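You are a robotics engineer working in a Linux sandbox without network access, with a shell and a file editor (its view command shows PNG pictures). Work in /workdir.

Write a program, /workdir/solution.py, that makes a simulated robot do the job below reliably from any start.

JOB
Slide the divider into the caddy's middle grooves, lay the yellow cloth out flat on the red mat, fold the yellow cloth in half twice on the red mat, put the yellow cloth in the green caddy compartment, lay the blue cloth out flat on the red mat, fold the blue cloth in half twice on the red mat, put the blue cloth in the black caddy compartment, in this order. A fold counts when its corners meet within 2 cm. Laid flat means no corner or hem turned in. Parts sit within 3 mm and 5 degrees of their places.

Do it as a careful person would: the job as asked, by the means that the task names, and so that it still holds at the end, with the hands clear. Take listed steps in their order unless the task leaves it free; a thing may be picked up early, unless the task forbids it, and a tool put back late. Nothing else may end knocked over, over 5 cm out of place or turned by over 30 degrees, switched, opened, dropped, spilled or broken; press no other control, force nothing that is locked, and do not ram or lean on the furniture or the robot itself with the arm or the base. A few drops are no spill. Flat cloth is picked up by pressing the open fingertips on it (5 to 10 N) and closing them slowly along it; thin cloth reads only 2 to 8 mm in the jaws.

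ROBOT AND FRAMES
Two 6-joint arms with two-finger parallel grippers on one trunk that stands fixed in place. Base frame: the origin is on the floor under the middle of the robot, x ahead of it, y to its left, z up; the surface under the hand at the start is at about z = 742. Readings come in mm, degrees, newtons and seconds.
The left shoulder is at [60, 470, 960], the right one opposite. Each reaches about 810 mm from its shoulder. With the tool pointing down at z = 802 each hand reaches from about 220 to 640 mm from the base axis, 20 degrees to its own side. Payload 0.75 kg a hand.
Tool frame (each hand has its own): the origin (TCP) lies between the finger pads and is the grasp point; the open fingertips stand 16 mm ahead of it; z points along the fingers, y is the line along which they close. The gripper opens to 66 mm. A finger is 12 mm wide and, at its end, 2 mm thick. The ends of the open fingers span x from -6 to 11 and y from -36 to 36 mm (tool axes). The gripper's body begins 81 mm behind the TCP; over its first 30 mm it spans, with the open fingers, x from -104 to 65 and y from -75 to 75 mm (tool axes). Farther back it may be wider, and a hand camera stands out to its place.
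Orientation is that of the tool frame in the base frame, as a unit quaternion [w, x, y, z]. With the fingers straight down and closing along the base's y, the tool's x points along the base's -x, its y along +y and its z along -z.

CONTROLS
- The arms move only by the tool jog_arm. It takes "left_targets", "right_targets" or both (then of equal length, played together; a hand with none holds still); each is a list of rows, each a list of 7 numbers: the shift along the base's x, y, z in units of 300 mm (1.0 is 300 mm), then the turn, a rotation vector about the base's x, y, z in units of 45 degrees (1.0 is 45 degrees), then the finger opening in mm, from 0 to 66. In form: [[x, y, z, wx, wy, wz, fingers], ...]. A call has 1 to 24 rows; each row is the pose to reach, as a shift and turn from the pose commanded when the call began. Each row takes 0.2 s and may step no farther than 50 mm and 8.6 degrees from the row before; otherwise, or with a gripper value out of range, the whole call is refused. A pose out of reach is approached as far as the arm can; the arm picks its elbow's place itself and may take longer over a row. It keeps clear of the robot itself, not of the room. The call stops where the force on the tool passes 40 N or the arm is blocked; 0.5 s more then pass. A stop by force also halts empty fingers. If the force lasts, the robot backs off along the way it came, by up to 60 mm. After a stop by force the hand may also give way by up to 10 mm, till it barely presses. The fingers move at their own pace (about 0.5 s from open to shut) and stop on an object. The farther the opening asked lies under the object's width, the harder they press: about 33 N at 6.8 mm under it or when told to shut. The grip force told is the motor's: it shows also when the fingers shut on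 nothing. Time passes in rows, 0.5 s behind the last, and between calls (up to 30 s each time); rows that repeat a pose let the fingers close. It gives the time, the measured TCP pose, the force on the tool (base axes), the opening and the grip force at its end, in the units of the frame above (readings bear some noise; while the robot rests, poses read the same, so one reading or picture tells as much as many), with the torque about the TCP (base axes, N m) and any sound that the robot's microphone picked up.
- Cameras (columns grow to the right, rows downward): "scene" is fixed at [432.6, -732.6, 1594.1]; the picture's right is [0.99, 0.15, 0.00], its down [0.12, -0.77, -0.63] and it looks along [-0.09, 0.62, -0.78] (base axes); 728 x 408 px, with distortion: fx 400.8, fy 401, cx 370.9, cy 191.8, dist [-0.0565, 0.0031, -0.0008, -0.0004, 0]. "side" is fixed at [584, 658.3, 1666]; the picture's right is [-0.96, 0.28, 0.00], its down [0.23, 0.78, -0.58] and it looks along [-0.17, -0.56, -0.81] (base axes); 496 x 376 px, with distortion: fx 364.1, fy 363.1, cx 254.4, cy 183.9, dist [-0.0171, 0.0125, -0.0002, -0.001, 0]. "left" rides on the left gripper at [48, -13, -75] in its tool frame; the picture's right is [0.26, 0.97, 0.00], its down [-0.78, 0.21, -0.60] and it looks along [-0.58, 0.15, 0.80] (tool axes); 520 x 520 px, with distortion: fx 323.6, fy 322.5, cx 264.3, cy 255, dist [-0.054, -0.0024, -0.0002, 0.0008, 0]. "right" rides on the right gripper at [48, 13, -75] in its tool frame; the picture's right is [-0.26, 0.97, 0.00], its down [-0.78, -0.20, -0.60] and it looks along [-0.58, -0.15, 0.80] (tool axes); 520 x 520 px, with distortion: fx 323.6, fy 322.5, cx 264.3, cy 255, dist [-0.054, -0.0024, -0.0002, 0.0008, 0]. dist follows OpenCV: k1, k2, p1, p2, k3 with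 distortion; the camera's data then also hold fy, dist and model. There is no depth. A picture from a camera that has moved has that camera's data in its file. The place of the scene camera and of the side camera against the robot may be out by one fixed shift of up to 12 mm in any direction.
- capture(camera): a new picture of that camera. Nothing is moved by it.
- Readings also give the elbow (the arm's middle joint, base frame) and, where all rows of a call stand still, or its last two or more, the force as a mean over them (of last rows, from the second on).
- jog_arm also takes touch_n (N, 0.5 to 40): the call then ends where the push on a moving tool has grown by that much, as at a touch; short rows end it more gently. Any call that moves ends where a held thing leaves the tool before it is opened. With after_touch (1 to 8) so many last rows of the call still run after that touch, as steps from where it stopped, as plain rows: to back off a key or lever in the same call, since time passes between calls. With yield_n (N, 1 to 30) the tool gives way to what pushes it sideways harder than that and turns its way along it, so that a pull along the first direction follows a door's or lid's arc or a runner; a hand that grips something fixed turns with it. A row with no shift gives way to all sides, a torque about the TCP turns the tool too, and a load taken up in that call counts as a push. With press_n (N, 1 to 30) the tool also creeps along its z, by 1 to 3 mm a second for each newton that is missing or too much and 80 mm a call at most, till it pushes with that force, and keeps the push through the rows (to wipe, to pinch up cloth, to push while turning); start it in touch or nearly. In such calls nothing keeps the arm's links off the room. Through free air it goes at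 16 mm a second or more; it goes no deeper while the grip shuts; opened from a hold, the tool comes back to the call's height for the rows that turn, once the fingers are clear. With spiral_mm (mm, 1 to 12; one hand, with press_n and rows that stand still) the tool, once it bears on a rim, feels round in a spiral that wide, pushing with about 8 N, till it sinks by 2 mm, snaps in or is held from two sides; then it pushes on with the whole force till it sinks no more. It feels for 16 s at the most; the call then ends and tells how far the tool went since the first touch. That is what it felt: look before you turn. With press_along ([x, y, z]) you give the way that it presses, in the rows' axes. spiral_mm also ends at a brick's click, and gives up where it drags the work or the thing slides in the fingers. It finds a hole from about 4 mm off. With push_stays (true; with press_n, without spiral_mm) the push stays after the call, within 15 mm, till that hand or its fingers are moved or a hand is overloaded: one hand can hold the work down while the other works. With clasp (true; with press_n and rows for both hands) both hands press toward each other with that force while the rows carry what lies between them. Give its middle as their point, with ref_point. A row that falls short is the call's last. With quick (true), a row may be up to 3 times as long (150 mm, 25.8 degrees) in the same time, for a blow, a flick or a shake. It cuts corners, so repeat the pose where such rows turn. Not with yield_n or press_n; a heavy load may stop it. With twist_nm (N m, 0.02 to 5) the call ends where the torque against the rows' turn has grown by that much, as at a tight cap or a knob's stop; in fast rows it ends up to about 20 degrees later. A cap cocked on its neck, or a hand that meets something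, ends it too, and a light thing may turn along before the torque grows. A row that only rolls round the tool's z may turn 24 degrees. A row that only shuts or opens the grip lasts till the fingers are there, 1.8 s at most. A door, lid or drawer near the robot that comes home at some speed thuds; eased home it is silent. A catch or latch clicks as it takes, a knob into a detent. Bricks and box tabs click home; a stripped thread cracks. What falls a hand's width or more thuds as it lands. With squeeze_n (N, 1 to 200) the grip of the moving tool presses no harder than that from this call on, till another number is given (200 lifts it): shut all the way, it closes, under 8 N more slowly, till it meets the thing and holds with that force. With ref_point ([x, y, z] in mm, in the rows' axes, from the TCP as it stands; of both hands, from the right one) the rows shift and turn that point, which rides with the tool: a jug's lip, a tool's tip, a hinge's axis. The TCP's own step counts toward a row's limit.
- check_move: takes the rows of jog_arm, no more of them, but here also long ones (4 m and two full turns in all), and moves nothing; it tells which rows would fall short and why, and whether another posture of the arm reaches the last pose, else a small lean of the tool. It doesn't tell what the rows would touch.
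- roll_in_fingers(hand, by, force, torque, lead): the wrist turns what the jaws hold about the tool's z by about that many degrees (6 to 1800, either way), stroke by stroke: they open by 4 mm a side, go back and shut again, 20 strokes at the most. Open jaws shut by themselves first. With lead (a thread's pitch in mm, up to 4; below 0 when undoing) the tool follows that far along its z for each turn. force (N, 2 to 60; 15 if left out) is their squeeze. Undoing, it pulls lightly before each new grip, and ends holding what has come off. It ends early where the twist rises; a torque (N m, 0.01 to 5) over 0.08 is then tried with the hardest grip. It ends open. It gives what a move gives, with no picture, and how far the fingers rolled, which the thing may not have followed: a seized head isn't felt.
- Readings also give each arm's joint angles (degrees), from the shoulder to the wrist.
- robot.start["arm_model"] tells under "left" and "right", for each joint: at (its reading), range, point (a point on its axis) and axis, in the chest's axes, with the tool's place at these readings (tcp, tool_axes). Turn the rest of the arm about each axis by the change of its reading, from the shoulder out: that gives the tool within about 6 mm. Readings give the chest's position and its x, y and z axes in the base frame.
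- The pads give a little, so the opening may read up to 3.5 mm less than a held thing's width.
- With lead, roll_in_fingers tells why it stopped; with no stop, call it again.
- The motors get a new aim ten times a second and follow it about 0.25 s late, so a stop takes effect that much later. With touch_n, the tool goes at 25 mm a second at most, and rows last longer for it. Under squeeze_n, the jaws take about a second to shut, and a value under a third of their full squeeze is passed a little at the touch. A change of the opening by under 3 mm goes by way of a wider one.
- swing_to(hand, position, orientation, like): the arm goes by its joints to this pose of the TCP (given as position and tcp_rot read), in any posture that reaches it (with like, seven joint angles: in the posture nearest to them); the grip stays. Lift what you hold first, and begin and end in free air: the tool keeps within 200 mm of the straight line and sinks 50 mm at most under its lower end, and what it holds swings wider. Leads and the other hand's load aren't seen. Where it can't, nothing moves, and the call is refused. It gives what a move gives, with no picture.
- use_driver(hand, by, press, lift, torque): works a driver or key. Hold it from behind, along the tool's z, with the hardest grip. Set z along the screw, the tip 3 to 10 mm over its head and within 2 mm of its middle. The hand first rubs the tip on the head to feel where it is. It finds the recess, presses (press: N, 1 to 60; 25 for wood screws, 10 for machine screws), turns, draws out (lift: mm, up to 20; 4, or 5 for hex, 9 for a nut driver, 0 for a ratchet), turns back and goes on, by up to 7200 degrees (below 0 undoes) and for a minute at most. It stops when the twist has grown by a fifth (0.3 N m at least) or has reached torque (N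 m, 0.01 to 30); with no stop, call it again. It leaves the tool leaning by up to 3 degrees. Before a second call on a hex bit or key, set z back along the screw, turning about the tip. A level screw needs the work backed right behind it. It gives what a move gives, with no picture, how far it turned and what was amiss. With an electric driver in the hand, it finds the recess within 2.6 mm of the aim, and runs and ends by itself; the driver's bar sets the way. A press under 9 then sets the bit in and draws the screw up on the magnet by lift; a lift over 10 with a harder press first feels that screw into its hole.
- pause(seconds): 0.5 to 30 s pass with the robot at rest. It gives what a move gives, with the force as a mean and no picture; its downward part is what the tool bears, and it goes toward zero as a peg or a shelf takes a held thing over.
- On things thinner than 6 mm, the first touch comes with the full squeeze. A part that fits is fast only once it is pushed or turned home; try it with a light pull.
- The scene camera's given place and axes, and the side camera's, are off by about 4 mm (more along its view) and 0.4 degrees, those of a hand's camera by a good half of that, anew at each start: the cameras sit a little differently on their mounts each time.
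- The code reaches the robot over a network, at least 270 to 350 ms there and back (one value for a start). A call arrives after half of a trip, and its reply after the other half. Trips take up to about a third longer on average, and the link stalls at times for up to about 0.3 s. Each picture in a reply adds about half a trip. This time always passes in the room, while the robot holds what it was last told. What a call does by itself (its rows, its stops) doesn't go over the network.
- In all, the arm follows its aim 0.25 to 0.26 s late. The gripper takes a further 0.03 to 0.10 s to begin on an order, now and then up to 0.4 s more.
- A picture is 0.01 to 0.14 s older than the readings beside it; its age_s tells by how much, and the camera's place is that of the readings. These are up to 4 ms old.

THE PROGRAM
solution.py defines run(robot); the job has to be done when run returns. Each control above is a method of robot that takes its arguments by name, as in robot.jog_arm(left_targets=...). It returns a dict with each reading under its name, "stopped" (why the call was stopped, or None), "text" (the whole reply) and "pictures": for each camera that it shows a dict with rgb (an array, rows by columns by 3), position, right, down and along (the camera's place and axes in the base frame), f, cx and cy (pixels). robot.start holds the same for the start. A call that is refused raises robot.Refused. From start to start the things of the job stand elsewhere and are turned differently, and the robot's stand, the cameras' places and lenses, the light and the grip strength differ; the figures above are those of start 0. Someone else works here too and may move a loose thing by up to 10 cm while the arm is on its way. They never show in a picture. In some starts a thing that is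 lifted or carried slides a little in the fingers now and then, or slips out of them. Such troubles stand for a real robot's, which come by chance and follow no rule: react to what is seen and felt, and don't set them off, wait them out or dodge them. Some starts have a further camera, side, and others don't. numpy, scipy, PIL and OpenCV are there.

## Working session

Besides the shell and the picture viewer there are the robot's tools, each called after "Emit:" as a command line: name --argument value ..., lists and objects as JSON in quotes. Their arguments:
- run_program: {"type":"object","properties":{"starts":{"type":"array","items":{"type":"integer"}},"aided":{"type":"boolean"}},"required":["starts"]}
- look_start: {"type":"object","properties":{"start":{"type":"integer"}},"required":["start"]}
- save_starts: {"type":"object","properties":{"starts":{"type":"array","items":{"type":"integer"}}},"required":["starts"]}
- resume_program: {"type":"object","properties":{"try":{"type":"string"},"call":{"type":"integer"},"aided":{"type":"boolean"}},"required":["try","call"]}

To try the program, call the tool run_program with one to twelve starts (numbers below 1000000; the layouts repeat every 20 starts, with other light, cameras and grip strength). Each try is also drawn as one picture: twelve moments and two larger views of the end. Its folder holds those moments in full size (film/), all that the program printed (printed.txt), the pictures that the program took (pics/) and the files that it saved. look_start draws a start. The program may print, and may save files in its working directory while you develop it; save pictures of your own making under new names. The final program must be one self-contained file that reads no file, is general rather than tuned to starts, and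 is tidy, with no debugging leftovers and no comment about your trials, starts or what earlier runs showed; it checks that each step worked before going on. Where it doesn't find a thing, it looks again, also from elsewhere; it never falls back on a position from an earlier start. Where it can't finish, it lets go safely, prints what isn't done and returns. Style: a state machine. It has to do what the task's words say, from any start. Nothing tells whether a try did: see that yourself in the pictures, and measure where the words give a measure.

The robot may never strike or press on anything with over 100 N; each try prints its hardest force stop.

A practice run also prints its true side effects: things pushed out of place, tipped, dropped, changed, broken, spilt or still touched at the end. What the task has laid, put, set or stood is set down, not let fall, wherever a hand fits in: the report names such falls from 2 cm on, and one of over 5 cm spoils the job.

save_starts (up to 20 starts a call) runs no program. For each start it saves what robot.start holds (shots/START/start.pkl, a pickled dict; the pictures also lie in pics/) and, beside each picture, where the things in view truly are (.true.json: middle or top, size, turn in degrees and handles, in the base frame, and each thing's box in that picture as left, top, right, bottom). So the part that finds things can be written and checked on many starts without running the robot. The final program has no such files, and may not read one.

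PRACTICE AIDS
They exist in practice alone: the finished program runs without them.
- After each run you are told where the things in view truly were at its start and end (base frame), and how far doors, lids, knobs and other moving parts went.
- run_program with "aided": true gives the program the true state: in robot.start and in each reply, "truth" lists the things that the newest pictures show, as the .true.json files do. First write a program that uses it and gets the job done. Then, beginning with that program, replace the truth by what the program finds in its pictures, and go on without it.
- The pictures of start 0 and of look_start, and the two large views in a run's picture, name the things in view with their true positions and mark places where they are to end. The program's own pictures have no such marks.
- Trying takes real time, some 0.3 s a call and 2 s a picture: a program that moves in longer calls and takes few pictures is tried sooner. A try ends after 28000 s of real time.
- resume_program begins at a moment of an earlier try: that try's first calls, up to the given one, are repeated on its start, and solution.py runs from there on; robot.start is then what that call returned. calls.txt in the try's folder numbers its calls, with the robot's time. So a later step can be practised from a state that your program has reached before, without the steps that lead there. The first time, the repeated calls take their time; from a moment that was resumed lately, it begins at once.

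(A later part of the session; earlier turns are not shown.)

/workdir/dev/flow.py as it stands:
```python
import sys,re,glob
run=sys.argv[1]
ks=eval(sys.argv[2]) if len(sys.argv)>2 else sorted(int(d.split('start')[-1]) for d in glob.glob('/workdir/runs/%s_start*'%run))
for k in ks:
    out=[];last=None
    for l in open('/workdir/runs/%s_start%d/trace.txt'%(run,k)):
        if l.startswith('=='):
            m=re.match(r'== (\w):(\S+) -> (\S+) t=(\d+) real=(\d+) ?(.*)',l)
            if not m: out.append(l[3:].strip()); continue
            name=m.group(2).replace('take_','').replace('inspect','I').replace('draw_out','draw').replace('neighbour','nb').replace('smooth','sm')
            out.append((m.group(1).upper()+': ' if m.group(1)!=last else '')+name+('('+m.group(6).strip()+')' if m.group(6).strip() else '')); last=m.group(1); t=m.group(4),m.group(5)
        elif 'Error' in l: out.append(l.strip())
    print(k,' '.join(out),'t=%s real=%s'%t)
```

Emit:
run_program --starts '[180,181,182,183,184,185,186,187,188,189,190,191]' --aided true

```text
start 180: the program ran to its end; ended at 408 s after 211 calls; force stops 0; side effects: none; picture: runs/026_start180/film.png
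truly, at the start (base frame, mm): divider middle [337.0, -197.0, 770.0], turned 7.0 degrees; yellow cloth middle [369.0, 370.0, 761.0]; red mat top [450.0, 50.0, 742.0], turned -90.0 degrees; green caddy compartment top [347.0, -355.0, 747.0], turned -90.0 degrees; blue cloth middle [588.0, 385.0, 757.0]; black caddy compartment top [563.0, -355.0, 747.0], turned -90.0 degrees; slotted rest middle [337.0, -197.0, 749.0], turned 7.0 degrees
truly, at the end (base frame, mm): divider middle [459.0, -363.0, 771.0], turned 90.0 degrees; yellow cloth middle [430.0, 24.0, 744.0]; red mat top [450.0, 50.0, 742.0], turned -90.0 degrees; green caddy compartment top [350.0, -363.0, 747.0], turned -90.0 degrees; blue cloth middle [588.0, 385.0, 757.0]; black caddy compartment top [566.0, -362.0, 747.0], turned -90.0 degrees; wooden caddy middle [458.0, -363.0, 761.0], turned -90.0 degrees; slotted rest middle [338.0, -200.0, 749.0], turned 7.0 degrees; battery tea light middle [320.0, -610.0, 758.0], turned -90.0 degrees; toadstool roof middle [490.0, -665.0, 768.0], turned -90.0 degrees; house wall middle [320.0, -705.0, 771.0], turned -90.0 degrees
Not done: laying out, folding and stowing the yellow cloth

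start 181: the program ran to its end; ended at 415 s after 200 calls; force stops 0; side effects: none; picture: runs/026_start181/film.png
truly, at the start (base frame, mm): divider middle [334.0, -242.0, 770.0], turned 2.0 degrees; yellow cloth middle [319.0, 320.0, 761.0]; red mat top [400.0, 0.0, 742.0], turned -90.0 degrees; green caddy compartment top [297.0, -405.0, 747.0], turned -90.0 degrees; blue cloth middle [538.0, 335.0, 757.0]; black caddy compartment top [513.0, -405.0, 747.0], turned -90.0 degrees; slotted rest middle [334.0, -242.0, 749.0], turned 2.0 degrees; wooden caddy middle [405.0, -405.0, 761.0], turned -90.0 degrees
truly, at the end (base frame, mm): divider middle [403.0, -407.0, 771.0], turned 90.0 degrees; yellow cloth middle [439.0, 1.0, 743.0]; red mat top [400.0, 0.0, 742.0], turned -90.0 degrees; green caddy compartment top [294.0, -406.0, 747.0], turned -90.0 degrees; blue cloth middle [538.0, 335.0, 757.0]; black caddy compartment top [510.0, -407.0, 747.0], turned -90.0 degrees; wooden caddy middle [402.0, -406.0, 761.0], turned -90.0 degrees; slotted rest middle [334.0, -243.0, 749.0], turned 2.0 degrees; battery tea light middle [270.0, -660.0, 758.0], turned -90.0 degrees; toadstool roof middle [440.0, -715.0, 768.0], turned -90.0 degrees
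Not done: laying out, folding and stowing the yellow cloth

start 182: the program ran to its end; ended at 268 s after 165 calls; force stops 0; side effects: none; picture: runs/026_start182/film.png
truly, at the start (base frame, mm): divider middle [328.0, -243.0, 770.0], turned 5.0 degrees; yellow cloth middle [319.0, 320.0, 761.0]; red mat top [400.0, 0.0, 742.0], turned -90.0 degrees; green caddy compartment top [297.0, -405.0, 747.0], turned -90.0 degrees; blue cloth middle [538.0, 335.0, 757.0]; black caddy compartment top [513.0, -405.0, 747.0], turned -90.0 degrees; slotted rest middle [328.0, -243.0, 749.0], turned 5.0 degrees; wooden caddy middle [405.0, -405.0, 761.0], turned -90.0 degrees
truly, at the end (base frame, mm): divider middle [407.0, -405.0, 789.0], turned 90.0 degrees; yellow cloth middle [319.0, 320.0, 761.0]; red mat top [400.0, 0.0, 742.0], turned -90.0 degrees; green caddy compartment top [298.0, -406.0, 747.0], turned -90.0 degrees; blue cloth middle [538.0, 335.0, 757.0]; black caddy compartment top [514.0, -407.0, 747.0], turned -90.0 degrees; wooden caddy middle [406.0, -406.0, 761.0], turned -90.0 degrees; slotted rest middle [329.0, -244.0, 749.0], turned 5.0 degrees; battery tea light middle [270.0, -660.0, 758.0], turned -90.0 degrees; toadstool roof middle [440.0, -715.0, 768.0], turned -90.0 degrees
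Not done: sliding the divider into the caddy's middle grooves; laying out, folding and stowing the yellow cloth

start 183: the program ran to its end; ended at 414 s after 207 calls; force stops 0; side effects: none; picture: runs/026_start183/film.png
truly, at the start (base frame, mm): divider middle [308.0, -247.0, 770.0], turned -6.0 degrees; yellow cloth middle [319.0, 320.0, 761.0]; red mat top [400.0, 0.0, 742.0], turned -90.0 degrees; green caddy compartment top [297.0, -405.0, 747.0], turned -90.0 degrees; blue cloth middle [538.0, 335.0, 757.0]; black caddy compartment top [513.0, -405.0, 747.0], turned -90.0 degrees; slotted rest middle [308.0, -247.0, 749.0], turned -6.0 degrees
truly, at the end (base frame, mm): divider middle [406.0, -405.0, 771.0], turned 90.0 degrees; yellow cloth middle [459.0, -12.0, 743.0]; red mat top [400.0, 0.0, 742.0], turned -90.0 degrees; green caddy compartment top [297.0, -405.0, 747.0], turned -90.0 degrees; blue cloth middle [538.0, 335.0, 757.0]; black caddy compartment top [513.0, -406.0, 747.0], turned -90.0 degrees; wooden caddy middle [405.0, -405.0, 761.0], turned -90.0 degrees; slotted rest middle [308.0, -247.0, 749.0], turned -6.0 degrees; battery tea light middle [270.0, -660.0, 758.0], turned -90.0 degrees; toadstool roof middle [440.0, -715.0, 768.0], turned -90.0 degrees
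Not done: laying out, folding and stowing the yellow cloth

start 184: the program ran to its end; ended at 464 s after 245 calls; force stops 0; side effects: none; picture: runs/026_start184/film.png
truly, at the start (base frame, mm): divider middle [459.0, -195.0, 770.0], turned 5.0 degrees; yellow cloth middle [369.0, 370.0, 761.0]; red mat top [450.0, 50.0, 742.0], turned -90.0 degrees; green caddy compartment top [347.0, -355.0, 747.0], turned -90.0 degrees; blue cloth middle [588.0, 385.0, 757.0]; black caddy compartment top [563.0, -355.0, 747.0], turned -90.0 degrees; slotted rest middle [459.0, -195.0, 749.0], turned 5.0 degrees
truly, at the end (base frame, mm): divider middle [457.0, -360.0, 771.0], turned 90.0 degrees; yellow cloth middle [390.0, 10.0, 756.0]; red mat top [450.0, 50.0, 742.0], turned -90.0 degrees; green caddy compartment top [348.0, -359.0, 747.0], turned -90.0 degrees; blue cloth middle [588.0, 385.0, 757.0]; black caddy compartment top [564.0, -360.0, 747.0], turned -90.0 degrees; wooden caddy middle [456.0, -360.0, 761.0], turned -90.0 degrees; slotted rest middle [460.0, -199.0, 749.0], turned 5.0 degrees; battery tea light middle [320.0, -610.0, 758.0], turned -90.0 degrees; house wall middle [320.0, -705.0, 771.0], turned -90.0 degrees; toadstool roof middle [490.0, -665.0, 768.0], turned -90.0 degrees
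Not done: laying out, folding and stowing the yellow cloth

start 185: the program ran to its end; ended at 471 s after 257 calls; force stops 0; side effects: none; picture: runs/026_start185/film.png
truly, at the start (base frame, mm): divider middle [311.0, -255.0, 770.0], turned 1.0 degrees; yellow cloth middle [319.0, 320.0, 761.0]; red mat top [400.0, 0.0, 742.0], turned -90.0 degrees; green caddy compartment top [297.0, -405.0, 747.0], turned -90.0 degrees; blue cloth middle [538.0, 335.0, 757.0]; black caddy compartment top [513.0, -405.0, 747.0], turned -90.0 degrees; slotted rest middle [311.0, -255.0, 749.0], turned 1.0 degrees; wooden caddy middle [405.0, -405.0, 761.0], turned -90.0 degrees
truly, at the end (base frame, mm): divider middle [410.0, -409.0, 771.0], turned 90.0 degrees; yellow cloth middle [426.0, 28.0, 746.0]; red mat top [400.0, 0.0, 742.0], turned -90.0 degrees; green caddy compartment top [302.0, -408.0, 747.0], turned -90.0 degrees; blue cloth middle [538.0, 335.0, 757.0]; black caddy compartment top [518.0, -409.0, 747.0], turned -90.0 degrees; wooden caddy middle [410.0, -408.0, 761.0], turned -90.0 degrees; slotted rest middle [310.0, -256.0, 749.0], turned 1.0 degrees; battery tea light middle [270.0, -660.0, 758.0], turned -90.0 degrees
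Not done: laying out, folding and stowing the yellow cloth

start 186: the program ran to its end; ended at 409 s after 204 calls; force stops 0; side effects: none; picture: runs/026_start186/film.png
truly, at the start (base frame, mm): divider middle [385.0, -253.0, 770.0], turned 9.0 degrees; yellow cloth middle [319.0, 320.0, 761.0]; red mat top [400.0, 0.0, 742.0], turned -90.0 degrees; green caddy compartment top [297.0, -405.0, 747.0], turned -90.0 degrees; blue cloth middle [538.0, 335.0, 757.0]; black caddy compartment top [513.0, -405.0, 747.0], turned -90.0 degrees; slotted rest middle [385.0, -253.0, 749.0], turned 9.0 degrees; wooden caddy middle [405.0, -405.0, 761.0], turned -90.0 degrees
truly, at the end (base frame, mm): divider middle [406.0, -406.0, 771.0], turned 90.0 degrees; yellow cloth middle [319.0, 319.0, 761.0]; red mat top [400.0, 0.0, 742.0], turned -90.0 degrees; green caddy compartment top [297.0, -405.0, 747.0], turned -90.0 degrees; blue cloth middle [395.0, 23.0, 753.0]; black caddy compartment top [513.0, -405.0, 747.0], turned -90.0 degrees; wooden caddy middle [405.0, -405.0, 761.0], turned -90.0 degrees; slotted rest middle [385.0, -251.0, 749.0], turned 9.0 degrees; battery tea light middle [270.0, -660.0, 758.0], turned -90.0 degrees; toadstool roof middle [440.0, -715.0, 768.0], turned -90.0 degrees
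Not done: laying out, folding and stowing the blue cloth

start 187: the program ran to its end; ended at 422 s after 211 calls; force stops 0; side effects: none; picture: runs/026_start187/film.png
truly, at the start (base frame, mm): divider middle [372.0, -252.0, 770.0], turned -2.0 degrees; yellow cloth middle [319.0, 320.0, 761.0]; red mat top [400.0, 0.0, 742.0], turned -90.0 degrees; green caddy compartment top [297.0, -405.0, 747.0], turned -90.0 degrees; blue cloth middle [538.0, 335.0, 757.0]; black caddy compartment top [513.0, -405.0, 747.0], turned -90.0 degrees; slotted rest middle [372.0, -252.0, 749.0], turned -2.0 degrees; wooden caddy middle [405.0, -405.0, 761.0], turned -90.0 degrees
truly, at the end (base frame, mm): divider middle [408.0, -408.0, 771.0], turned 90.0 degrees; yellow cloth middle [319.0, 319.0, 761.0]; red mat top [400.0, 0.0, 742.0], turned -90.0 degrees; green caddy compartment top [300.0, -407.0, 747.0], turned -90.0 degrees; blue cloth middle [423.0, 16.0, 743.0]; black caddy compartment top [516.0, -407.0, 747.0], turned -90.0 degrees; wooden caddy middle [408.0, -407.0, 761.0], turned -90.0 degrees; slotted rest middle [372.0, -252.0, 749.0], turned -2.0 degrees; battery tea light middle [270.0, -660.0, 758.0], turned -90.0 degrees; toadstool roof middle [440.0, -715.0, 768.0], turned -90.0 degrees
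Not done: laying out, folding and stowing the blue cloth

start 188: the program ran to its end; ended at 434 s after 215 calls; force stops 0; side effects: none; picture: runs/026_start188/film.png
truly, at the start (base frame, mm): divider middle [326.0, -246.0, 770.0], turned -8.0 degrees; yellow cloth middle [319.0, 320.0, 761.0]; red mat top [400.0, 0.0, 742.0], turned -90.0 degrees; green caddy compartment top [297.0, -405.0, 747.0], turned -90.0 degrees; blue cloth middle [538.0, 335.0, 757.0]; black caddy compartment top [513.0, -405.0, 747.0], turned -90.0 degrees; slotted rest middle [326.0, -246.0, 749.0], turned -8.0 degrees
truly, at the end (base frame, mm): divider middle [408.0, -408.0, 771.0], turned 90.0 degrees; yellow cloth middle [320.0, 319.0, 761.0]; red mat top [400.0, 0.0, 742.0], turned -90.0 degrees; green caddy compartment top [299.0, -408.0, 747.0], turned -90.0 degrees; blue cloth middle [392.0, 10.0, 745.0]; black caddy compartment top [515.0, -408.0, 747.0], turned -90.0 degrees; wooden caddy middle [407.0, -408.0, 761.0], turned -90.0 degrees; slotted rest middle [324.0, -249.0, 749.0], turned -8.0 degrees; battery tea light middle [270.0, -660.0, 758.0], turned -90.0 degrees; toadstool roof middle [440.0, -715.0, 768.0], turned -90.0 degrees
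Not done: laying out, folding and stowing the blue cloth

start 189: the program ran to its end; ended at 429 s after 211 calls; force stops 0; side effects: none; picture: runs/026_start189/film.png
truly, at the start (base frame, mm): divider middle [356.0, -261.0, 770.0], turned 1.0 degrees; yellow cloth middle [319.0, 320.0, 761.0]; red mat top [400.0, 0.0, 742.0], turned -90.0 degrees; green caddy compartment top [297.0, -405.0, 747.0], turned -90.0 degrees; blue cloth middle [538.0, 335.0, 757.0]; black caddy compartment top [513.0, -405.0, 747.0], turned -90.0 degrees; slotted rest middle [356.0, -261.0, 749.0], turned 1.0 degrees
truly, at the end (base frame, mm): divider middle [408.0, -408.0, 771.0], turned 90.0 degrees; yellow cloth middle [319.0, 319.0, 761.0]; red mat top [400.0, 0.0, 742.0], turned -90.0 degrees; green caddy compartment top [299.0, -408.0, 747.0], turned -90.0 degrees; blue cloth middle [443.0, 24.0, 744.0]; black caddy compartment top [515.0, -409.0, 747.0], turned -90.0 degrees; wooden caddy middle [407.0, -408.0, 761.0], turned -90.0 degrees; slotted rest middle [355.0, -262.0, 749.0], turned 1.0 degrees; battery tea light middle [270.0, -660.0, 758.0], turned -90.0 degrees; toadstool roof middle [440.0, -715.0, 768.0], turned -90.0 degrees
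Not done: laying out, folding and stowing the blue cloth

start 190: the program ran to its end; ended at 415 s after 210 calls; force stops 0; side effects: none; picture: runs/026_start190/film.png
truly, at the start (base frame, mm): divider middle [356.0, -254.0, 770.0], turned -8.0 degrees; yellow cloth middle [319.0, 320.0, 761.0]; red mat top [400.0, 0.0, 742.0], turned -90.0 degrees; green caddy compartment top [297.0, -405.0, 747.0], turned -90.0 degrees; blue cloth middle [538.0, 335.0, 757.0]; black caddy compartment top [513.0, -405.0, 747.0], turned -90.0 degrees; slotted rest middle [356.0, -254.0, 749.0], turned -8.0 degrees; wooden caddy middle [405.0, -405.0, 761.0], turned -90.0 degrees
truly, at the end (base frame, mm): divider middle [406.0, -409.0, 771.0], turned 90.0 degrees; yellow cloth middle [319.0, 319.0, 761.0]; red mat top [400.0, 0.0, 742.0], turned -90.0 degrees; green caddy compartment top [298.0, -408.0, 747.0], turned -90.0 degrees; blue cloth middle [430.0, 23.0, 744.0]; black caddy compartment top [514.0, -409.0, 747.0], turned -90.0 degrees; wooden caddy middle [406.0, -408.0, 761.0], turned -90.0 degrees; slotted rest middle [355.0, -255.0, 749.0], turned -9.0 degrees; battery tea light middle [270.0, -660.0, 758.0], turned -90.0 degrees; toadstool roof middle [440.0, -715.0, 768.0], turned -90.0 degrees
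Not done: laying out, folding and stowing the blue cloth

start 191: the program ran to its end; ended at 414 s after 209 calls; force stops 0; side effects: none; picture: runs/026_start191/film.png
truly, at the start (base frame, mm): divider middle [333.0, -190.0, 770.0], turned 1.0 degrees; yellow cloth middle [369.0, 370.0, 761.0]; red mat top [450.0, 50.0, 742.0], turned -90.0 degrees; green caddy compartment top [347.0, -355.0, 747.0], turned -90.0 degrees; blue cloth middle [588.0, 385.0, 757.0]; black caddy compartment top [563.0, -355.0, 747.0], turned -90.0 degrees; slotted rest middle [333.0, -190.0, 749.0], turned 1.0 degrees
truly, at the end (base frame, mm): divider middle [454.0, -356.0, 771.0], turned 90.0 degrees; yellow cloth middle [369.0, 369.0, 761.0]; red mat top [450.0, 50.0, 742.0], turned -90.0 degrees; green caddy compartment top [346.0, -356.0, 747.0], turned -90.0 degrees; blue cloth middle [458.0, 25.0, 743.0]; black caddy compartment top [562.0, -357.0, 747.0], turned -90.0 degrees; wooden caddy middle [454.0, -356.0, 761.0], turned -90.0 degrees; slotted rest middle [332.0, -193.0, 749.0], turned 1.0 degrees; battery tea light middle [320.0, -610.0, 758.0], turned -90.0 degrees; house wall middle [320.0, -705.0, 771.0], turned -90.0 degrees; toadstool roof middle [490.0, -665.0, 768.0], turned -90.0 degrees
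Not done: laying out, folding and stowing the blue cloth
```

```bash
cd /workdir && python3 dev/flow.py 026 | sed 's/np.float64//g'
```

```text
180 D: find_mat1 find1 grasp1 carry1 insert1 check1 check1 Y: I1(24k [156 172 161 141] m46 r24) any1(([-98.0, 218.0], 1.2)) draw1 tail1((0.9, -0.1, 309)) nb1 I2(58k [236 204 226 293] m21 r38) sm1 I3(66k [215 255 327 242] m30 r45) unroll1 I4(87k [290 294 302 298] m14 r10@1) press_corner1((1, [6.0, 14.0, 3.0, 6.0])) I5(87k [291 295 301 297] m14 r11@1) press_corner2((1, [6.0, 14.0, 3.0, 6.0])) I6(87k [291 294 302 298] m14 r10@1) press_corner3((1, [7.0, 14.0, 3.0, 6.0])) I7(87k [291 294 302 298] m14 r11@1) press_corner4((1, [6.0, 14.0, 3.0, 6.0])) I8(87k [291 294 302 297] m15 r11@1) fold_once1((16, 0)) check_once1(44.9k [145 298 140 300] b[4 6 3 4] [[145.0, 83.0], [150.0, 147.0]]) bare_hem1 CLOCK hem1 t=401 real=1259
181 D: find_mat1 find1 grasp1 carry1 insert1 check1 check1 Y: I1(25k [162 174 171 147] m50 r25) any1(([-99.0, 219.0], 0.8)) draw1 tail1((4.3, -0.0, 313)) draw2 tail2((2.0, -0.3, 336)) nb1 I2(53k [232 194 199 301] m37 r36) any2(([-28.0, 168.0], 0.6)) draw3 tail3((1.2, -0.2, 373)) nb2 I3(68k [308 258 262 238] m35 r31) sm1 I4(75k [285 263 298 259] m12 r10) unroll1 I5(87k [293 298 298 294] m8 r6@0) pull1 I6(87k [295 297 295 295] m7 r4@1) press_corner1((1, [5.0, 7.0, 3.0, 1.0])) CLOCK I7 t=407 real=1343
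182 D: find_mat1 find1 grasp1 carry1 insert1 reseat1 carry2 insert2 reseat2 carry3 insert3 reseat3 carry4 insert4 reseat4 carry5 insert5 reseat5 carry6 insert6 insert6 t=260 real=423
183 D: find_mat1 find1 grasp1 carry1 insert1 check1 check1 Y: I1(24k [157 172 162 143] m47 r24) any1(([-98.0, 220.0], 0.7)) draw1 tail1((0.9, -0.1, 296)) nb1 nb2 I2(72k [277 243 300 262] m14 r11) sm1 I3(75k [272 249 310 273] m18 r17) unroll1 I4(87k [295 297 298 293] m9 r6@1) pull1 I5(88k [298 300 296 296] m8 r5@2) unroll2 I6(87k [299 298 297 294] m6 r4@2) pull2 I7(88k [300 299 296 295] m7 r5@2) sm2 I8(78k [296 262 295 271] m10 r7) unroll3 CLOCK I9 t=407 real=1263
184 D: find_mat1 find1 grasp1 carry1 insert1 check1 check1 Y: I1(24k [161 173 167 145] m49 r24) any1(([-99.0, 219.0], 1.2)) draw1 tail1((1.1, -0.1, 303)) nb1 I2(76k [297 259 289 263] m10 r9) sm1 I3(79k [301 267 293 260] m10 r13) unroll1 I4(87k [298 297 296 296] m6 r4@1) fold_once1((12, 4)) check_once1(44.4k [142 291 140 302] b[4 6 4 5] [[139.0, 168.0], [153.0, 122.0]]) bare_hem1 hem1(((0.4), 2.0)) check_once2(43.5k [148 284 112 302] b[ 8 33  3 12] [[146.0, 168.0], [157.0, 124.0]]) bare_hem2 hem2(((0.17), 1.2)) fold_twice1 check_twice1(28.4k [143 163 192 106] b[15 21 40 13]) CLOCK peel1 t=460 real=1551
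185 D: find_mat1 find1 grasp1 carry1 insert1 check1 check1 Y: I1(24k [162 186 166 144] m53 r25) any1(([-98.0, 218.0], 1.4)) draw1 tail1((0.7, -0.1, 302)) nb1 I2(73k [261 252 301 273] m12 r17) sm1 I3(72k [254 244 322 269] m25 r27) unroll1 I4(87k [295 299 298 295] m13 r10@1) pull1 I5(88k [298 301 295 296] m13 r9@1) press_corner1((1, [1.0, 13.0, 1.0, 2.0])) I6(88k [298 300 295 297] m13 r9@1) press_corner2((1, [1.0, 13.0, 1.0, 3.0])) I7(88k [298 300 295 297] m13 r9@1) press_corner3((1, [2.0, 13.0, 1.0, 3.0])) I8(88k [298 299 295 297] m13 r9@1) press_corner4((1, [2.0, 13.0, 1.0, 3.0])) I9(88k [298 299 295 297] m13 r9@1) fold_once1((20, 4)) check_once1(44.0k [142 295 143 301] b[3 5 3 3] [[141.0, 143.0], [154.0, 138.0]]) bare_hem1 hem1(((0.46), 1.6)) check_once2(43.2k [147 268 125 300] b[17 20  4 13] [[147.0, 123.0], [163.0, 137.0]]) CLOCK peel1 t=461 real=1344
186 D: find_mat1 find1 grasp1 carry1 insert1 check1 check1 B: I1(27k [178 143 127 191] m24 r30) any1(([73.0, 250.0], 0.7)) draw1 tail1((1.9, -0.3, 339)) nb1 I2(74k [299 256 285 252] m6 r16) sm1 I3(76k [297 263 293 254] m8 r7) unroll1 I4(87k [296 297 297 295] m6 r4@2) fold_once1((16, 0)) check_once1(44.8k [152 293 135 297] b[17 10  2 13] [[154.0, 141.0], [163.0, 145.0]]) bare_hem1 hem1(((0.03), 1.5)) fold_twice1 check_twice1(29.4k [220 141 147 153] b[ 9  8 15 23]) CLOCK peel1 t=403 real=1257
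187 D: find_mat1 find1 grasp1 carry1 insert1 check1 check1 B: I1(27k [170 156 117 190] m22 r30) any1(([73.0, 250.0], 0.7)) draw1 tail1((2.2, -0.4, 340)) nb1 I2(74k [330 250 238 276] m35 r47) sm1 I3(74k [291 262 296 250] m12 r9) unroll1 I4(86k [293 295 299 294] m9 r7@2) pull1 I5(87k [296 296 296 297] m11 r8@2) press_corner1((2, [2.0, 1.0, 11.0, 3.0])) I6(87k [296 296 296 298] m12 r8@2) press_corner2((2, [2.0, 1.0, 12.0, 3.0])) I7(88k [296 298 298 297] m11 r7@2) press_corner3((2, [3.0, 2.0, 11.0, 3.0])) I8(88k [297 298 296 296] m10 r7@2) press_corner4((2, [3.0, 2.0, 10.0, 3.0])) I9(88k [297 298 296 297] m10 r7@2) fold_once1((12, 0)) check_once1(44.6k [142 295 146 300] b[4 4 4 4] [[140.0, 144.0], [150.0, 145.0]]) CLOCK bare_hem1 t=414 real=1153
188 D: find_mat1 find1 grasp1 carry1 insert1 check1 check1 B: I1(28k [172 156 117 191] m23 r30) any1(([73.0, 250.0], 0.6)) draw1 tail1((2.1, -0.4, 343)) nb1 I2(74k [323 258 242 270] m46 r41) sm1 I3(72k [278 264 306 232] m15 r13) unroll1 I4(86k [295 294 299 292] m14 r10@0) pull1 I5(87k [299 299 297 289] m17 r12@0) press_corner1((0, [17.0, 4.0, 3.0, 2.0])) I6(87k [299 299 297 289] m18 r13@0) press_corner2((0, [18.0, 4.0, 3.0, 2.0])) I7(87k [299 299 297 290] m20 r14@0) press_corner3((0, [20.0, 4.0, 4.0, 1.0])) I8(87k [299 299 296 290] m20 r14@0) pull2 I9(86k [296 302 296 285] m21 r16@0) unroll2 I10(86k [297 292 298 290] m16 r12@0) pull3 I11(87k [299 295 296 297] m15 r10@0) sm2 CLOCK I12 t=427 real=1210
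189 D: find_mat1 find1 grasp1 carry1 insert1 check1 check1 B: I1(28k [165 138 149 215] m30 r28) any1(([73.0, 250.0], 0.5)) draw1 tail1((2.7, -0.3, 335)) nb1 I2(72k [298 248 285 252] m6 r19) sm1 I3(76k [295 260 294 262] m14 r9) unroll1 I4(88k [297 297 298 296] m11 r8@2) pull1 I5(88k [298 298 297 297] m11 r8@2) press_corner1((2, [2.0, 2.0, 11.0, 0.0])) I6(88k [298 298 297 297] m11 r8@2) press_corner2((2, [2.0, 1.0, 11.0, 1.0])) I7(88k [298 297 298 298] m11 r8@2) press_corner3((2, [2.0, 1.0, 11.0, 0.0])) I8(88k [298 298 297 297] m11 r8@2) press_corner4((2, [2.0, 1.0, 11.0, 0.0])) I9(88k [298 298 298 297] m11 r8@2) fold_once1((16, 4)) check_once1(43.7k [132 298 144 301] b[2 9 3 3] [[132.0, 148.0], [148.0, 147.0]]) CLOCK bare_hem1 t=422 real=1247
190 D: find_mat1 find1 grasp1 carry1 insert1 check1 check1 B: I1(27k [170 153 118 194] m22 r29) any1(([73.0, 250.0], 0.7)) draw1 tail1((2.3, 0.0, 339)) nb1 I2(74k [292 254 289 258] m5 r11) sm1 I3(74k [287 253 296 263] m13 r9) unroll1 I4(86k [294 294 299 294] m9 r6@2) pull1 I5(88k [297 296 297 298] m11 r7@2) press_corner1((2, [3.0, 1.0, 11.0, 4.0])) I6(88k [297 297 297 298] m11 r8@2) press_corner2((2, [3.0, 1.0, 11.0, 5.0])) I7(88k [297 296 296 298] m11 r8@2) press_corner3((2, [3.0, 1.0, 11.0, 4.0])) I8(88k [297 296 297 298] m11 r8@2) press_corner4((2, [3.0, 2.0, 11.0, 5.0])) I9(88k [297 296 297 299] m11 r8@2) fold_once1((12, 4)) check_once1(44.3k [136 295 146 300] b[2 7 5 3] [[137.0, 146.0], [149.0, 147.0]]) CLOCK bare_hem1 t=407 real=1159
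191 D: find_mat1 find1 find2 find3 grasp1 carry1 insert1 reseat1 carry2 insert2 check1 check1 B: I1(28k [172 158 116 191] m23 r30) any1(([74.0, 249.0], 0.6)) draw1 tail1((2.2, -0.4, 340)) nb1 I2(74k [293 262 290 254] m4 r4) sm1 I3(78k [300 261 291 268] m12 r15) unroll1 I4(87k [294 294 299 296] m10 r7@2) press_corner1((2, [5.0, 4.0, 10.0, 4.0])) I5(87k [294 295 299 296] m11 r8@2) press_corner2((2, [6.0, 4.0, 11.0, 4.0])) I6(87k [294 295 299 296] m12 r8@2) press_corner3((2, [5.0, 4.0, 12.0, 4.0])) I7(87k [295 295 299 297] m11 r8@2) press_corner4((2, [6.0, 4.0, 11.0, 4.0])) CLOCK I8 t=407 real=1025
```

```bash
cd /workdir && cat src/d1_cloth_sight.py && cat dev/flat.py && cat dev/show.py && cat dev/t15.py
```

```text
# ---------------------------------------------------------------- the cloth as seen from above

class Chart:
    """Where a cloth lies, from several views, on a grid of millimetres in the mat's frame."""

    LOW = np.array([-270, -222])
    HIGH = np.array([330, 520])

    def __init__(self, mat, colour, views, z=MAT_Z + 1.5):
        self.mat = mat
        local = np.stack(np.meshgrid(*map(np.arange, self.LOW, self.HIGH), indexing="ij"), axis=-1)
        points = np.concatenate([mat.world(local), np.full((*local.shape[:2], 1), z)], axis=-1)
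        on_mat = (np.abs(local) < MAT_HALF - 2).all(axis=-1)
        cloth_votes, bare_votes = np.zeros((2, *on_mat.shape))
        for view in views:
            seen = view.colours_at(points)
            cloth = self.cloth_in(seen, colour)
            other = seen.is_blue() if colour == "yellow" else seen.is_yellow()
            bare = ~cloth & (seen.is_mat() | other | (seen.is_table() & ~on_mat))
            weight = view.sharpness_at(points)
            cloth_votes += weight * cloth
            bare_votes += weight * bare
        self.bare = bare_votes * 1.5 > cloth_votes
        self.mask = ndimage.binary_fill_holes(largest_part(morph(cloth_votes > bare_votes * 1.5, cv2.MORPH_OPEN, 2)))
        self.area = int(self.mask.sum())
        self.middle = mat.world(np.argwhere(self.mask).mean(axis=0) + self.LOW) if self.area else None

    @staticmethod
    def cloth_in(seen, colour):
        if colour == "yellow":
            core = morph(seen.is_yellow(), cv2.MORPH_OPEN, 2)
            return morph(core, cv2.MORPH_DILATE, 4) & (seen.blue < -0.55) & (seen.bright > 25)
        core = morph(morph(seen.is_blue(), cv2.MORPH_OPEN, 2), cv2.MORPH_CLOSE, 11) & ~seen.is_mat()
        rim = morph(core, cv2.MORPH_DILATE, 4) & morph(seen.is_mat(), cv2.MORPH_DILATE, 6)
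        return core | (rim & (seen.red < 0.28) & (seen.bright > 50))

    def cells(self, xy):
        return np.moveaxis(self.mat.local(xy) - self.LOW, -1, 0)

    def covers(self, xy):
        return ndimage.map_coordinates(self.mask, self.cells(np.atleast_2d(xy)), order=0)

    def is_bare(self, xy):
        return ndimage.map_coordinates(self.bare, self.cells(np.atleast_2d(xy)), order=0)

    def has_left(self, earlier):
        """Whether the cloth has gone from where an earlier chart showed it."""
        return (morph(earlier.mask, cv2.MORPH_ERODE, 15) & self.bare).sum() > 1200

    def outline(self):
        """Points a millimetre apart, anticlockwise, and whether bare ground is seen next to each."""
        contour = max(cv2.findContours(self.mask.astype(np.uint8), cv2.RETR_EXTERNAL, cv2.CHAIN_APPROX_NONE)[0], key=len)
        points = self.mat.world(contour[:, 0, ::-1] + self.LOW)
        if cv2.contourArea(points.astype(np.float32), oriented=True) < 0:
            points = points[::-1]
        points = ndimage.gaussian_filter1d(points, 1.5, axis=0, mode="wrap")
        points = np.vstack([points, points[:1]])
        run = np.r_[0, np.cumsum(np.linalg.norm(np.diff(points, axis=0), axis=1))]
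        points = np.column_stack([np.interp(np.arange(run[-1]), run, points[:, k]) for k in (0, 1)])
        along = np.roll(points, -3, axis=0) - np.roll(points, 3, axis=0)
        outward = along[:, ::-1] * [1, -1] / np.linalg.norm(along, axis=1, keepdims=True)
        return points + 0.5 * outward, self.is_bare(points + 6 * outward)

    def corners(self, reach=38):
        """The outline's corners, judged by so many millimetres of it on either side."""
        points, free = self.outline()
        arm = round(0.57 * reach)
        ahead, behind = np.roll(points, -arm, axis=0) - points, points - np.roll(points, arm, axis=0)
        bend = wrap(np.degrees(np.arctan2(ahead[:, 1], ahead[:, 0]) - np.arctan2(behind[:, 1], behind[:, 0])))
        peaks = np.nonzero((bend > 35) & (bend == ndimage.maximum_filter1d(bend, 2 * arm + 1, mode="wrap")))[0]
        return [Corner(np.roll(points, -k, axis=0), np.roll(free, -k), reach) for k in peaks]


def fit_line(points):
    middle = points.mean(axis=0)
    way = np.linalg.svd(points - middle, full_matrices=False)[2][0]
    way = way * np.sign(way @ (points[-1] - points[0]))
    return middle, way, float(np.std((points - middle) @ left_of(way)))


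def meeting(point, way, other_point, other_way):
    return point + way * ((other_point - point) @ left_of(other_way)) / (way @ left_of(other_way) + 1e-9)


class Corner:
    """A point of the outline with the two edges that leave it; the cloth lies to the left of the first."""

    def __init__(self, points, free, reach):
        self.reach = reach
        sides = points, np.roll(points[::-1], 1, axis=0)
        lines = [fit_line(side[3 + reach // 16:reach]) for side in sides]
        self.edges = [line[1] for line in lines]
        self.angle = (heading(self.edges[1]) - heading(self.edges[0])) % 360
        crossing = meeting(*lines[0][:2], *lines[1][:2])
        self.bluntness = length(crossing - points[0]) + lines[0][2] + lines[1][2]
        self.tip = crossing if length(crossing - points[0]) < 7 else points[0]
        self.inward = toward(heading(self.edges[0]) + self.angle / 2)
        self.free = float(np.r_[free[:reach], free[-reach:]].mean())
        self.runs = [self.straight_run(side) for side in sides]

    @staticmethod
    def straight_run(side):
        """The farthest point to which the outline keeps near a straight line."""
        end = 30
        for k in range(35, min(len(side) // 2, 420), 5):
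            if np.abs((side[:k] - side[0]) @ left_of(unit(side[k] - side[0]))).max() > 4 + 0.025 * k:
                break
            end = k
        return side[end]

    @property
    def doubt(self):
        """Near zero for a true corner of the cloth that lies flat."""
        return abs(self.angle - 90) / 20 + self.bluntness / 4 + 4 * (1 - self.free)


class Quad:
    """The four-sided figure nearest to a cloth's outline; side k runs anticlockwise from corner k."""

    def __init__(self, chart):
        points, free = chart.outline()
        box = cv2.boxPoints(cv2.minAreaRect(points.astype(np.float32))).astype(float)
        if cv2.contourArea(box.astype(np.float32), oriented=True) < 0:
            box = box[::-1]
        lines = [self.side_near(points, start, end) for start, end in zip(box, np.roll(box, -1, axis=0))]
        corners = np.array([meeting(*lines[k - 1], *lines[k]) for k in range(4)])
        self.corners = np.roll(corners, -int(np.argmin(corners[:, 0] + np.roll(corners[:, 0], -1))), axis=0)
        self.edges = np.roll(self.corners, -1, axis=0) - self.corners
        self.sides = np.linalg.norm(self.edges, axis=1)
        self.middles = self.corners + self.edges / 2
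        self.missing = np.linalg.norm(points - self.corners[:, None], axis=2).min(axis=1)
        depths = [(points - corner) @ left_of(unit(edge)) for corner, edge in zip(self.corners, self.edges)]
        self.ragged = float(np.abs(np.min(depths, axis=0)).max())
        between = np.linalg.norm(points - self.corners[:, None], axis=2).min(axis=0) > 35
        self.wavy = float(np.abs(np.min(depths, axis=0))[between].max(initial=0))
        self.free = float(free.mean())

    @staticmethod
    def side_near(points, start, end):
        way = unit(end - start)
        share, depth = (points - start) @ way / length(end - start), (points - start) @ left_of(way)
        near = (np.abs(share - 0.5) < 0.42) & (depth < min(0.4 * depth.max(), 0.4 * length(end - start)))
        return fit_line(points[near])[:2] if near.sum() > 10 else (start, way)


class Folded:
    """A folded cloth's four tips, numbered like a Quad's corners, and the middles of its edges."""

    def __init__(self, chart):
        points, free = chart.outline()
        (x, y), self.size, angle = cv2.minAreaRect(points.astype(np.float32))
        ways = [toward(wrap(angle, 90) + 135 + 90 * k) for k in range(4)]
        places = [int(np.argmax(points @ way)) for way in ways]
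        self.tips = points[places]
        self.sides = np.linalg.norm(np.roll(self.tips, -1, axis=0) - self.tips, axis=1)
        self.middles, self.inwards, self.bulges = [], [], []
        for start, end in zip(places, np.roll(places, -1)):
            edge = np.roll(points, -start, axis=0)[:(end - start) % len(points) + 1]
            along = unit(edge[-1] - edge[0])
            self.middles.append(edge[np.argmin(np.abs((edge - (edge[0] + edge[-1]) / 2) @ along))])
            self.inwards.append(left_of(along))
            self.bulges.append(float(np.abs((edge - edge[0]) @ left_of(along)).max()))
        self.free = float(free.mean())
import sys; sys.path.insert(0,'/workdir/dev')
from charts import *
# flat.py RUN "[starts]" stateRegex ncols halfx halfy mmPerPx [cam]: rectified view of one camera
ims=[]; hx,hy,res=map(float,sys.argv[5:8]); cams=sys.argv[8].split(',') if len(sys.argv)>8 else HANDS
for k in eval(sys.argv[2]):
    run='/workdir/runs/%s_start%d'%(sys.argv[1],k); C=caps(run)
    for st in states(run):
        if not re.search(sys.argv[3],st): continue
        ps=[(c,p,r) for c,p,r in C if r['tag'].startswith(st+' ') and 'closeup' not in r['tag'] and c in HANDS]
        if not ps: continue
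        z=751 if 'stow' in st else 744; mat=mat_of(run)
        ch=Chart(Frame(mat.world([0,-405]),0) if 'stow' in st else mat,'yellow' if st[0]=='y' else 'blue',[any_view(*x) for x in ps[:2]],z)
        if ch.area<3000: continue
        g=np.stack(np.meshgrid(np.arange(hx,-hx,-res),np.arange(hy,-hy,-res),indexing='ij'),-1)+ch.middle
        pts=np.concatenate([g,np.full((*g.shape[:2],1),z)],-1)
        for c,p,r in ps[:2]:
            if c not in cams: continue
            v=view_of(p); px=v.project(pts.reshape(-1,3)).astype(np.float32).reshape(*pts.shape[:2],2)
            im=np.clip(cv2.remap(v.rgb,px,None,cv2.INTER_CUBIC)[...,::-1]*1.15,0,255).astype(np.uint8).copy()
            cv2.line(im,(8,im.shape[0]-8),(8+int(20/res),im.shape[0]-8),(255,255,255),2)
            cv2.putText(im,'%d %s%s %s'%(k,st[0],st[-1],c[0]),(5,18),0,0.6,(0,255,0),2); ims.append(im)
grid(ims,int(sys.argv[4]),'/workdir/pics/o.png')
import sys; sys.path.insert(0,'/workdir/dev')
from lib import *
def pics(run, pats, cams=None, half=330, centre=(450,20,880)):
    out=[]
    for k,p,r in caps(run):
        if any(re.search(t, r['tag']) for t in pats) and (cams is None or k in cams):
            im=p['rgb'][:,:,::-1].copy()
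            if k in('scene','side'):
                u,v=proj(p,[centre])[0]; h=int(half*p['f']/np.linalg.norm(np.array(centre)-p['position']))
                im=cv2.getRectSubPix(im,(2*h,2*h),(float(u),float(v))); im=cv2.resize(im,(520,520),interpolation=cv2.INTER_CUBIC)
            cv2.putText(im,'%s %s %s'%(run.split('start')[-1],k[:2],r['tag']),(5,28),0,0.95,(0,255,0),2)
            out.append(im)
    return out
import re
if __name__=='__main__':
    ims=[]
    for k in eval(sys.argv[2]):
        ims+=pics('/workdir/runs/%s_start%d'%(sys.argv[1],k),sys.argv[3].split(','),sys.argv[6].split(',') if len(sys.argv)>6 else None)
    grid(ims,int(sys.argv[4]),'/workdir/pics/o.png',int(sys.argv[5]))
import sys; sys.path.insert(0,'/workdir/dev')
from lib import *
# close-ups of the packet's free corner, with a 20 mm scale
ims=[]
for k in eval(sys.argv[2]):
    run='/workdir/runs/%s_start%d'%(sys.argv[1],k); C=caps(run)
    tags=sorted({r['tag'].split()[0] for c,p,r in C if 'check_twice' in r['tag'] and 'closeup' in r['tag']})
    for t in tags:
        col='yellow' if t[0]=='y' else 'blue'
        top=[(c,p,r) for c,p,r in C if r['tag'].startswith(t+' ') and 'closeup' not in r['tag']]
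        ch=Chart(mat_of(run),col,[any_view(*e) for e in top]); tip=Folded(ch).tips[1]
        for c,p,r in C:
            if r['tag'].startswith(t+' ') and c=='right':
                v=view_of(p); g=np.stack(np.meshgrid(np.arange(60,-25,-0.2),np.arange(60,-25,-0.2),indexing='ij'),-1)+tip
                px=v.project(np.c_[g.reshape(-1,2),np.full(g.size//2,747)]).astype(np.float32).reshape(*g.shape[:2],2)
                im=cv2.remap(p['rgb'][:,:,::-1].copy(),px,None,cv2.INTER_CUBIC); im=(255*(im/255.)**0.7).astype(np.uint8)
                cv2.line(im,(10,410),(110,410),(255,255,255),2); cv2.putText(im,'%d %s'%(k,t),(5,20),0,0.6,(0,255,0),2); ims.append(im)
grid(ims,int(sys.argv[3]),'/workdir/pics/o.png',int(sys.argv[4]))
```

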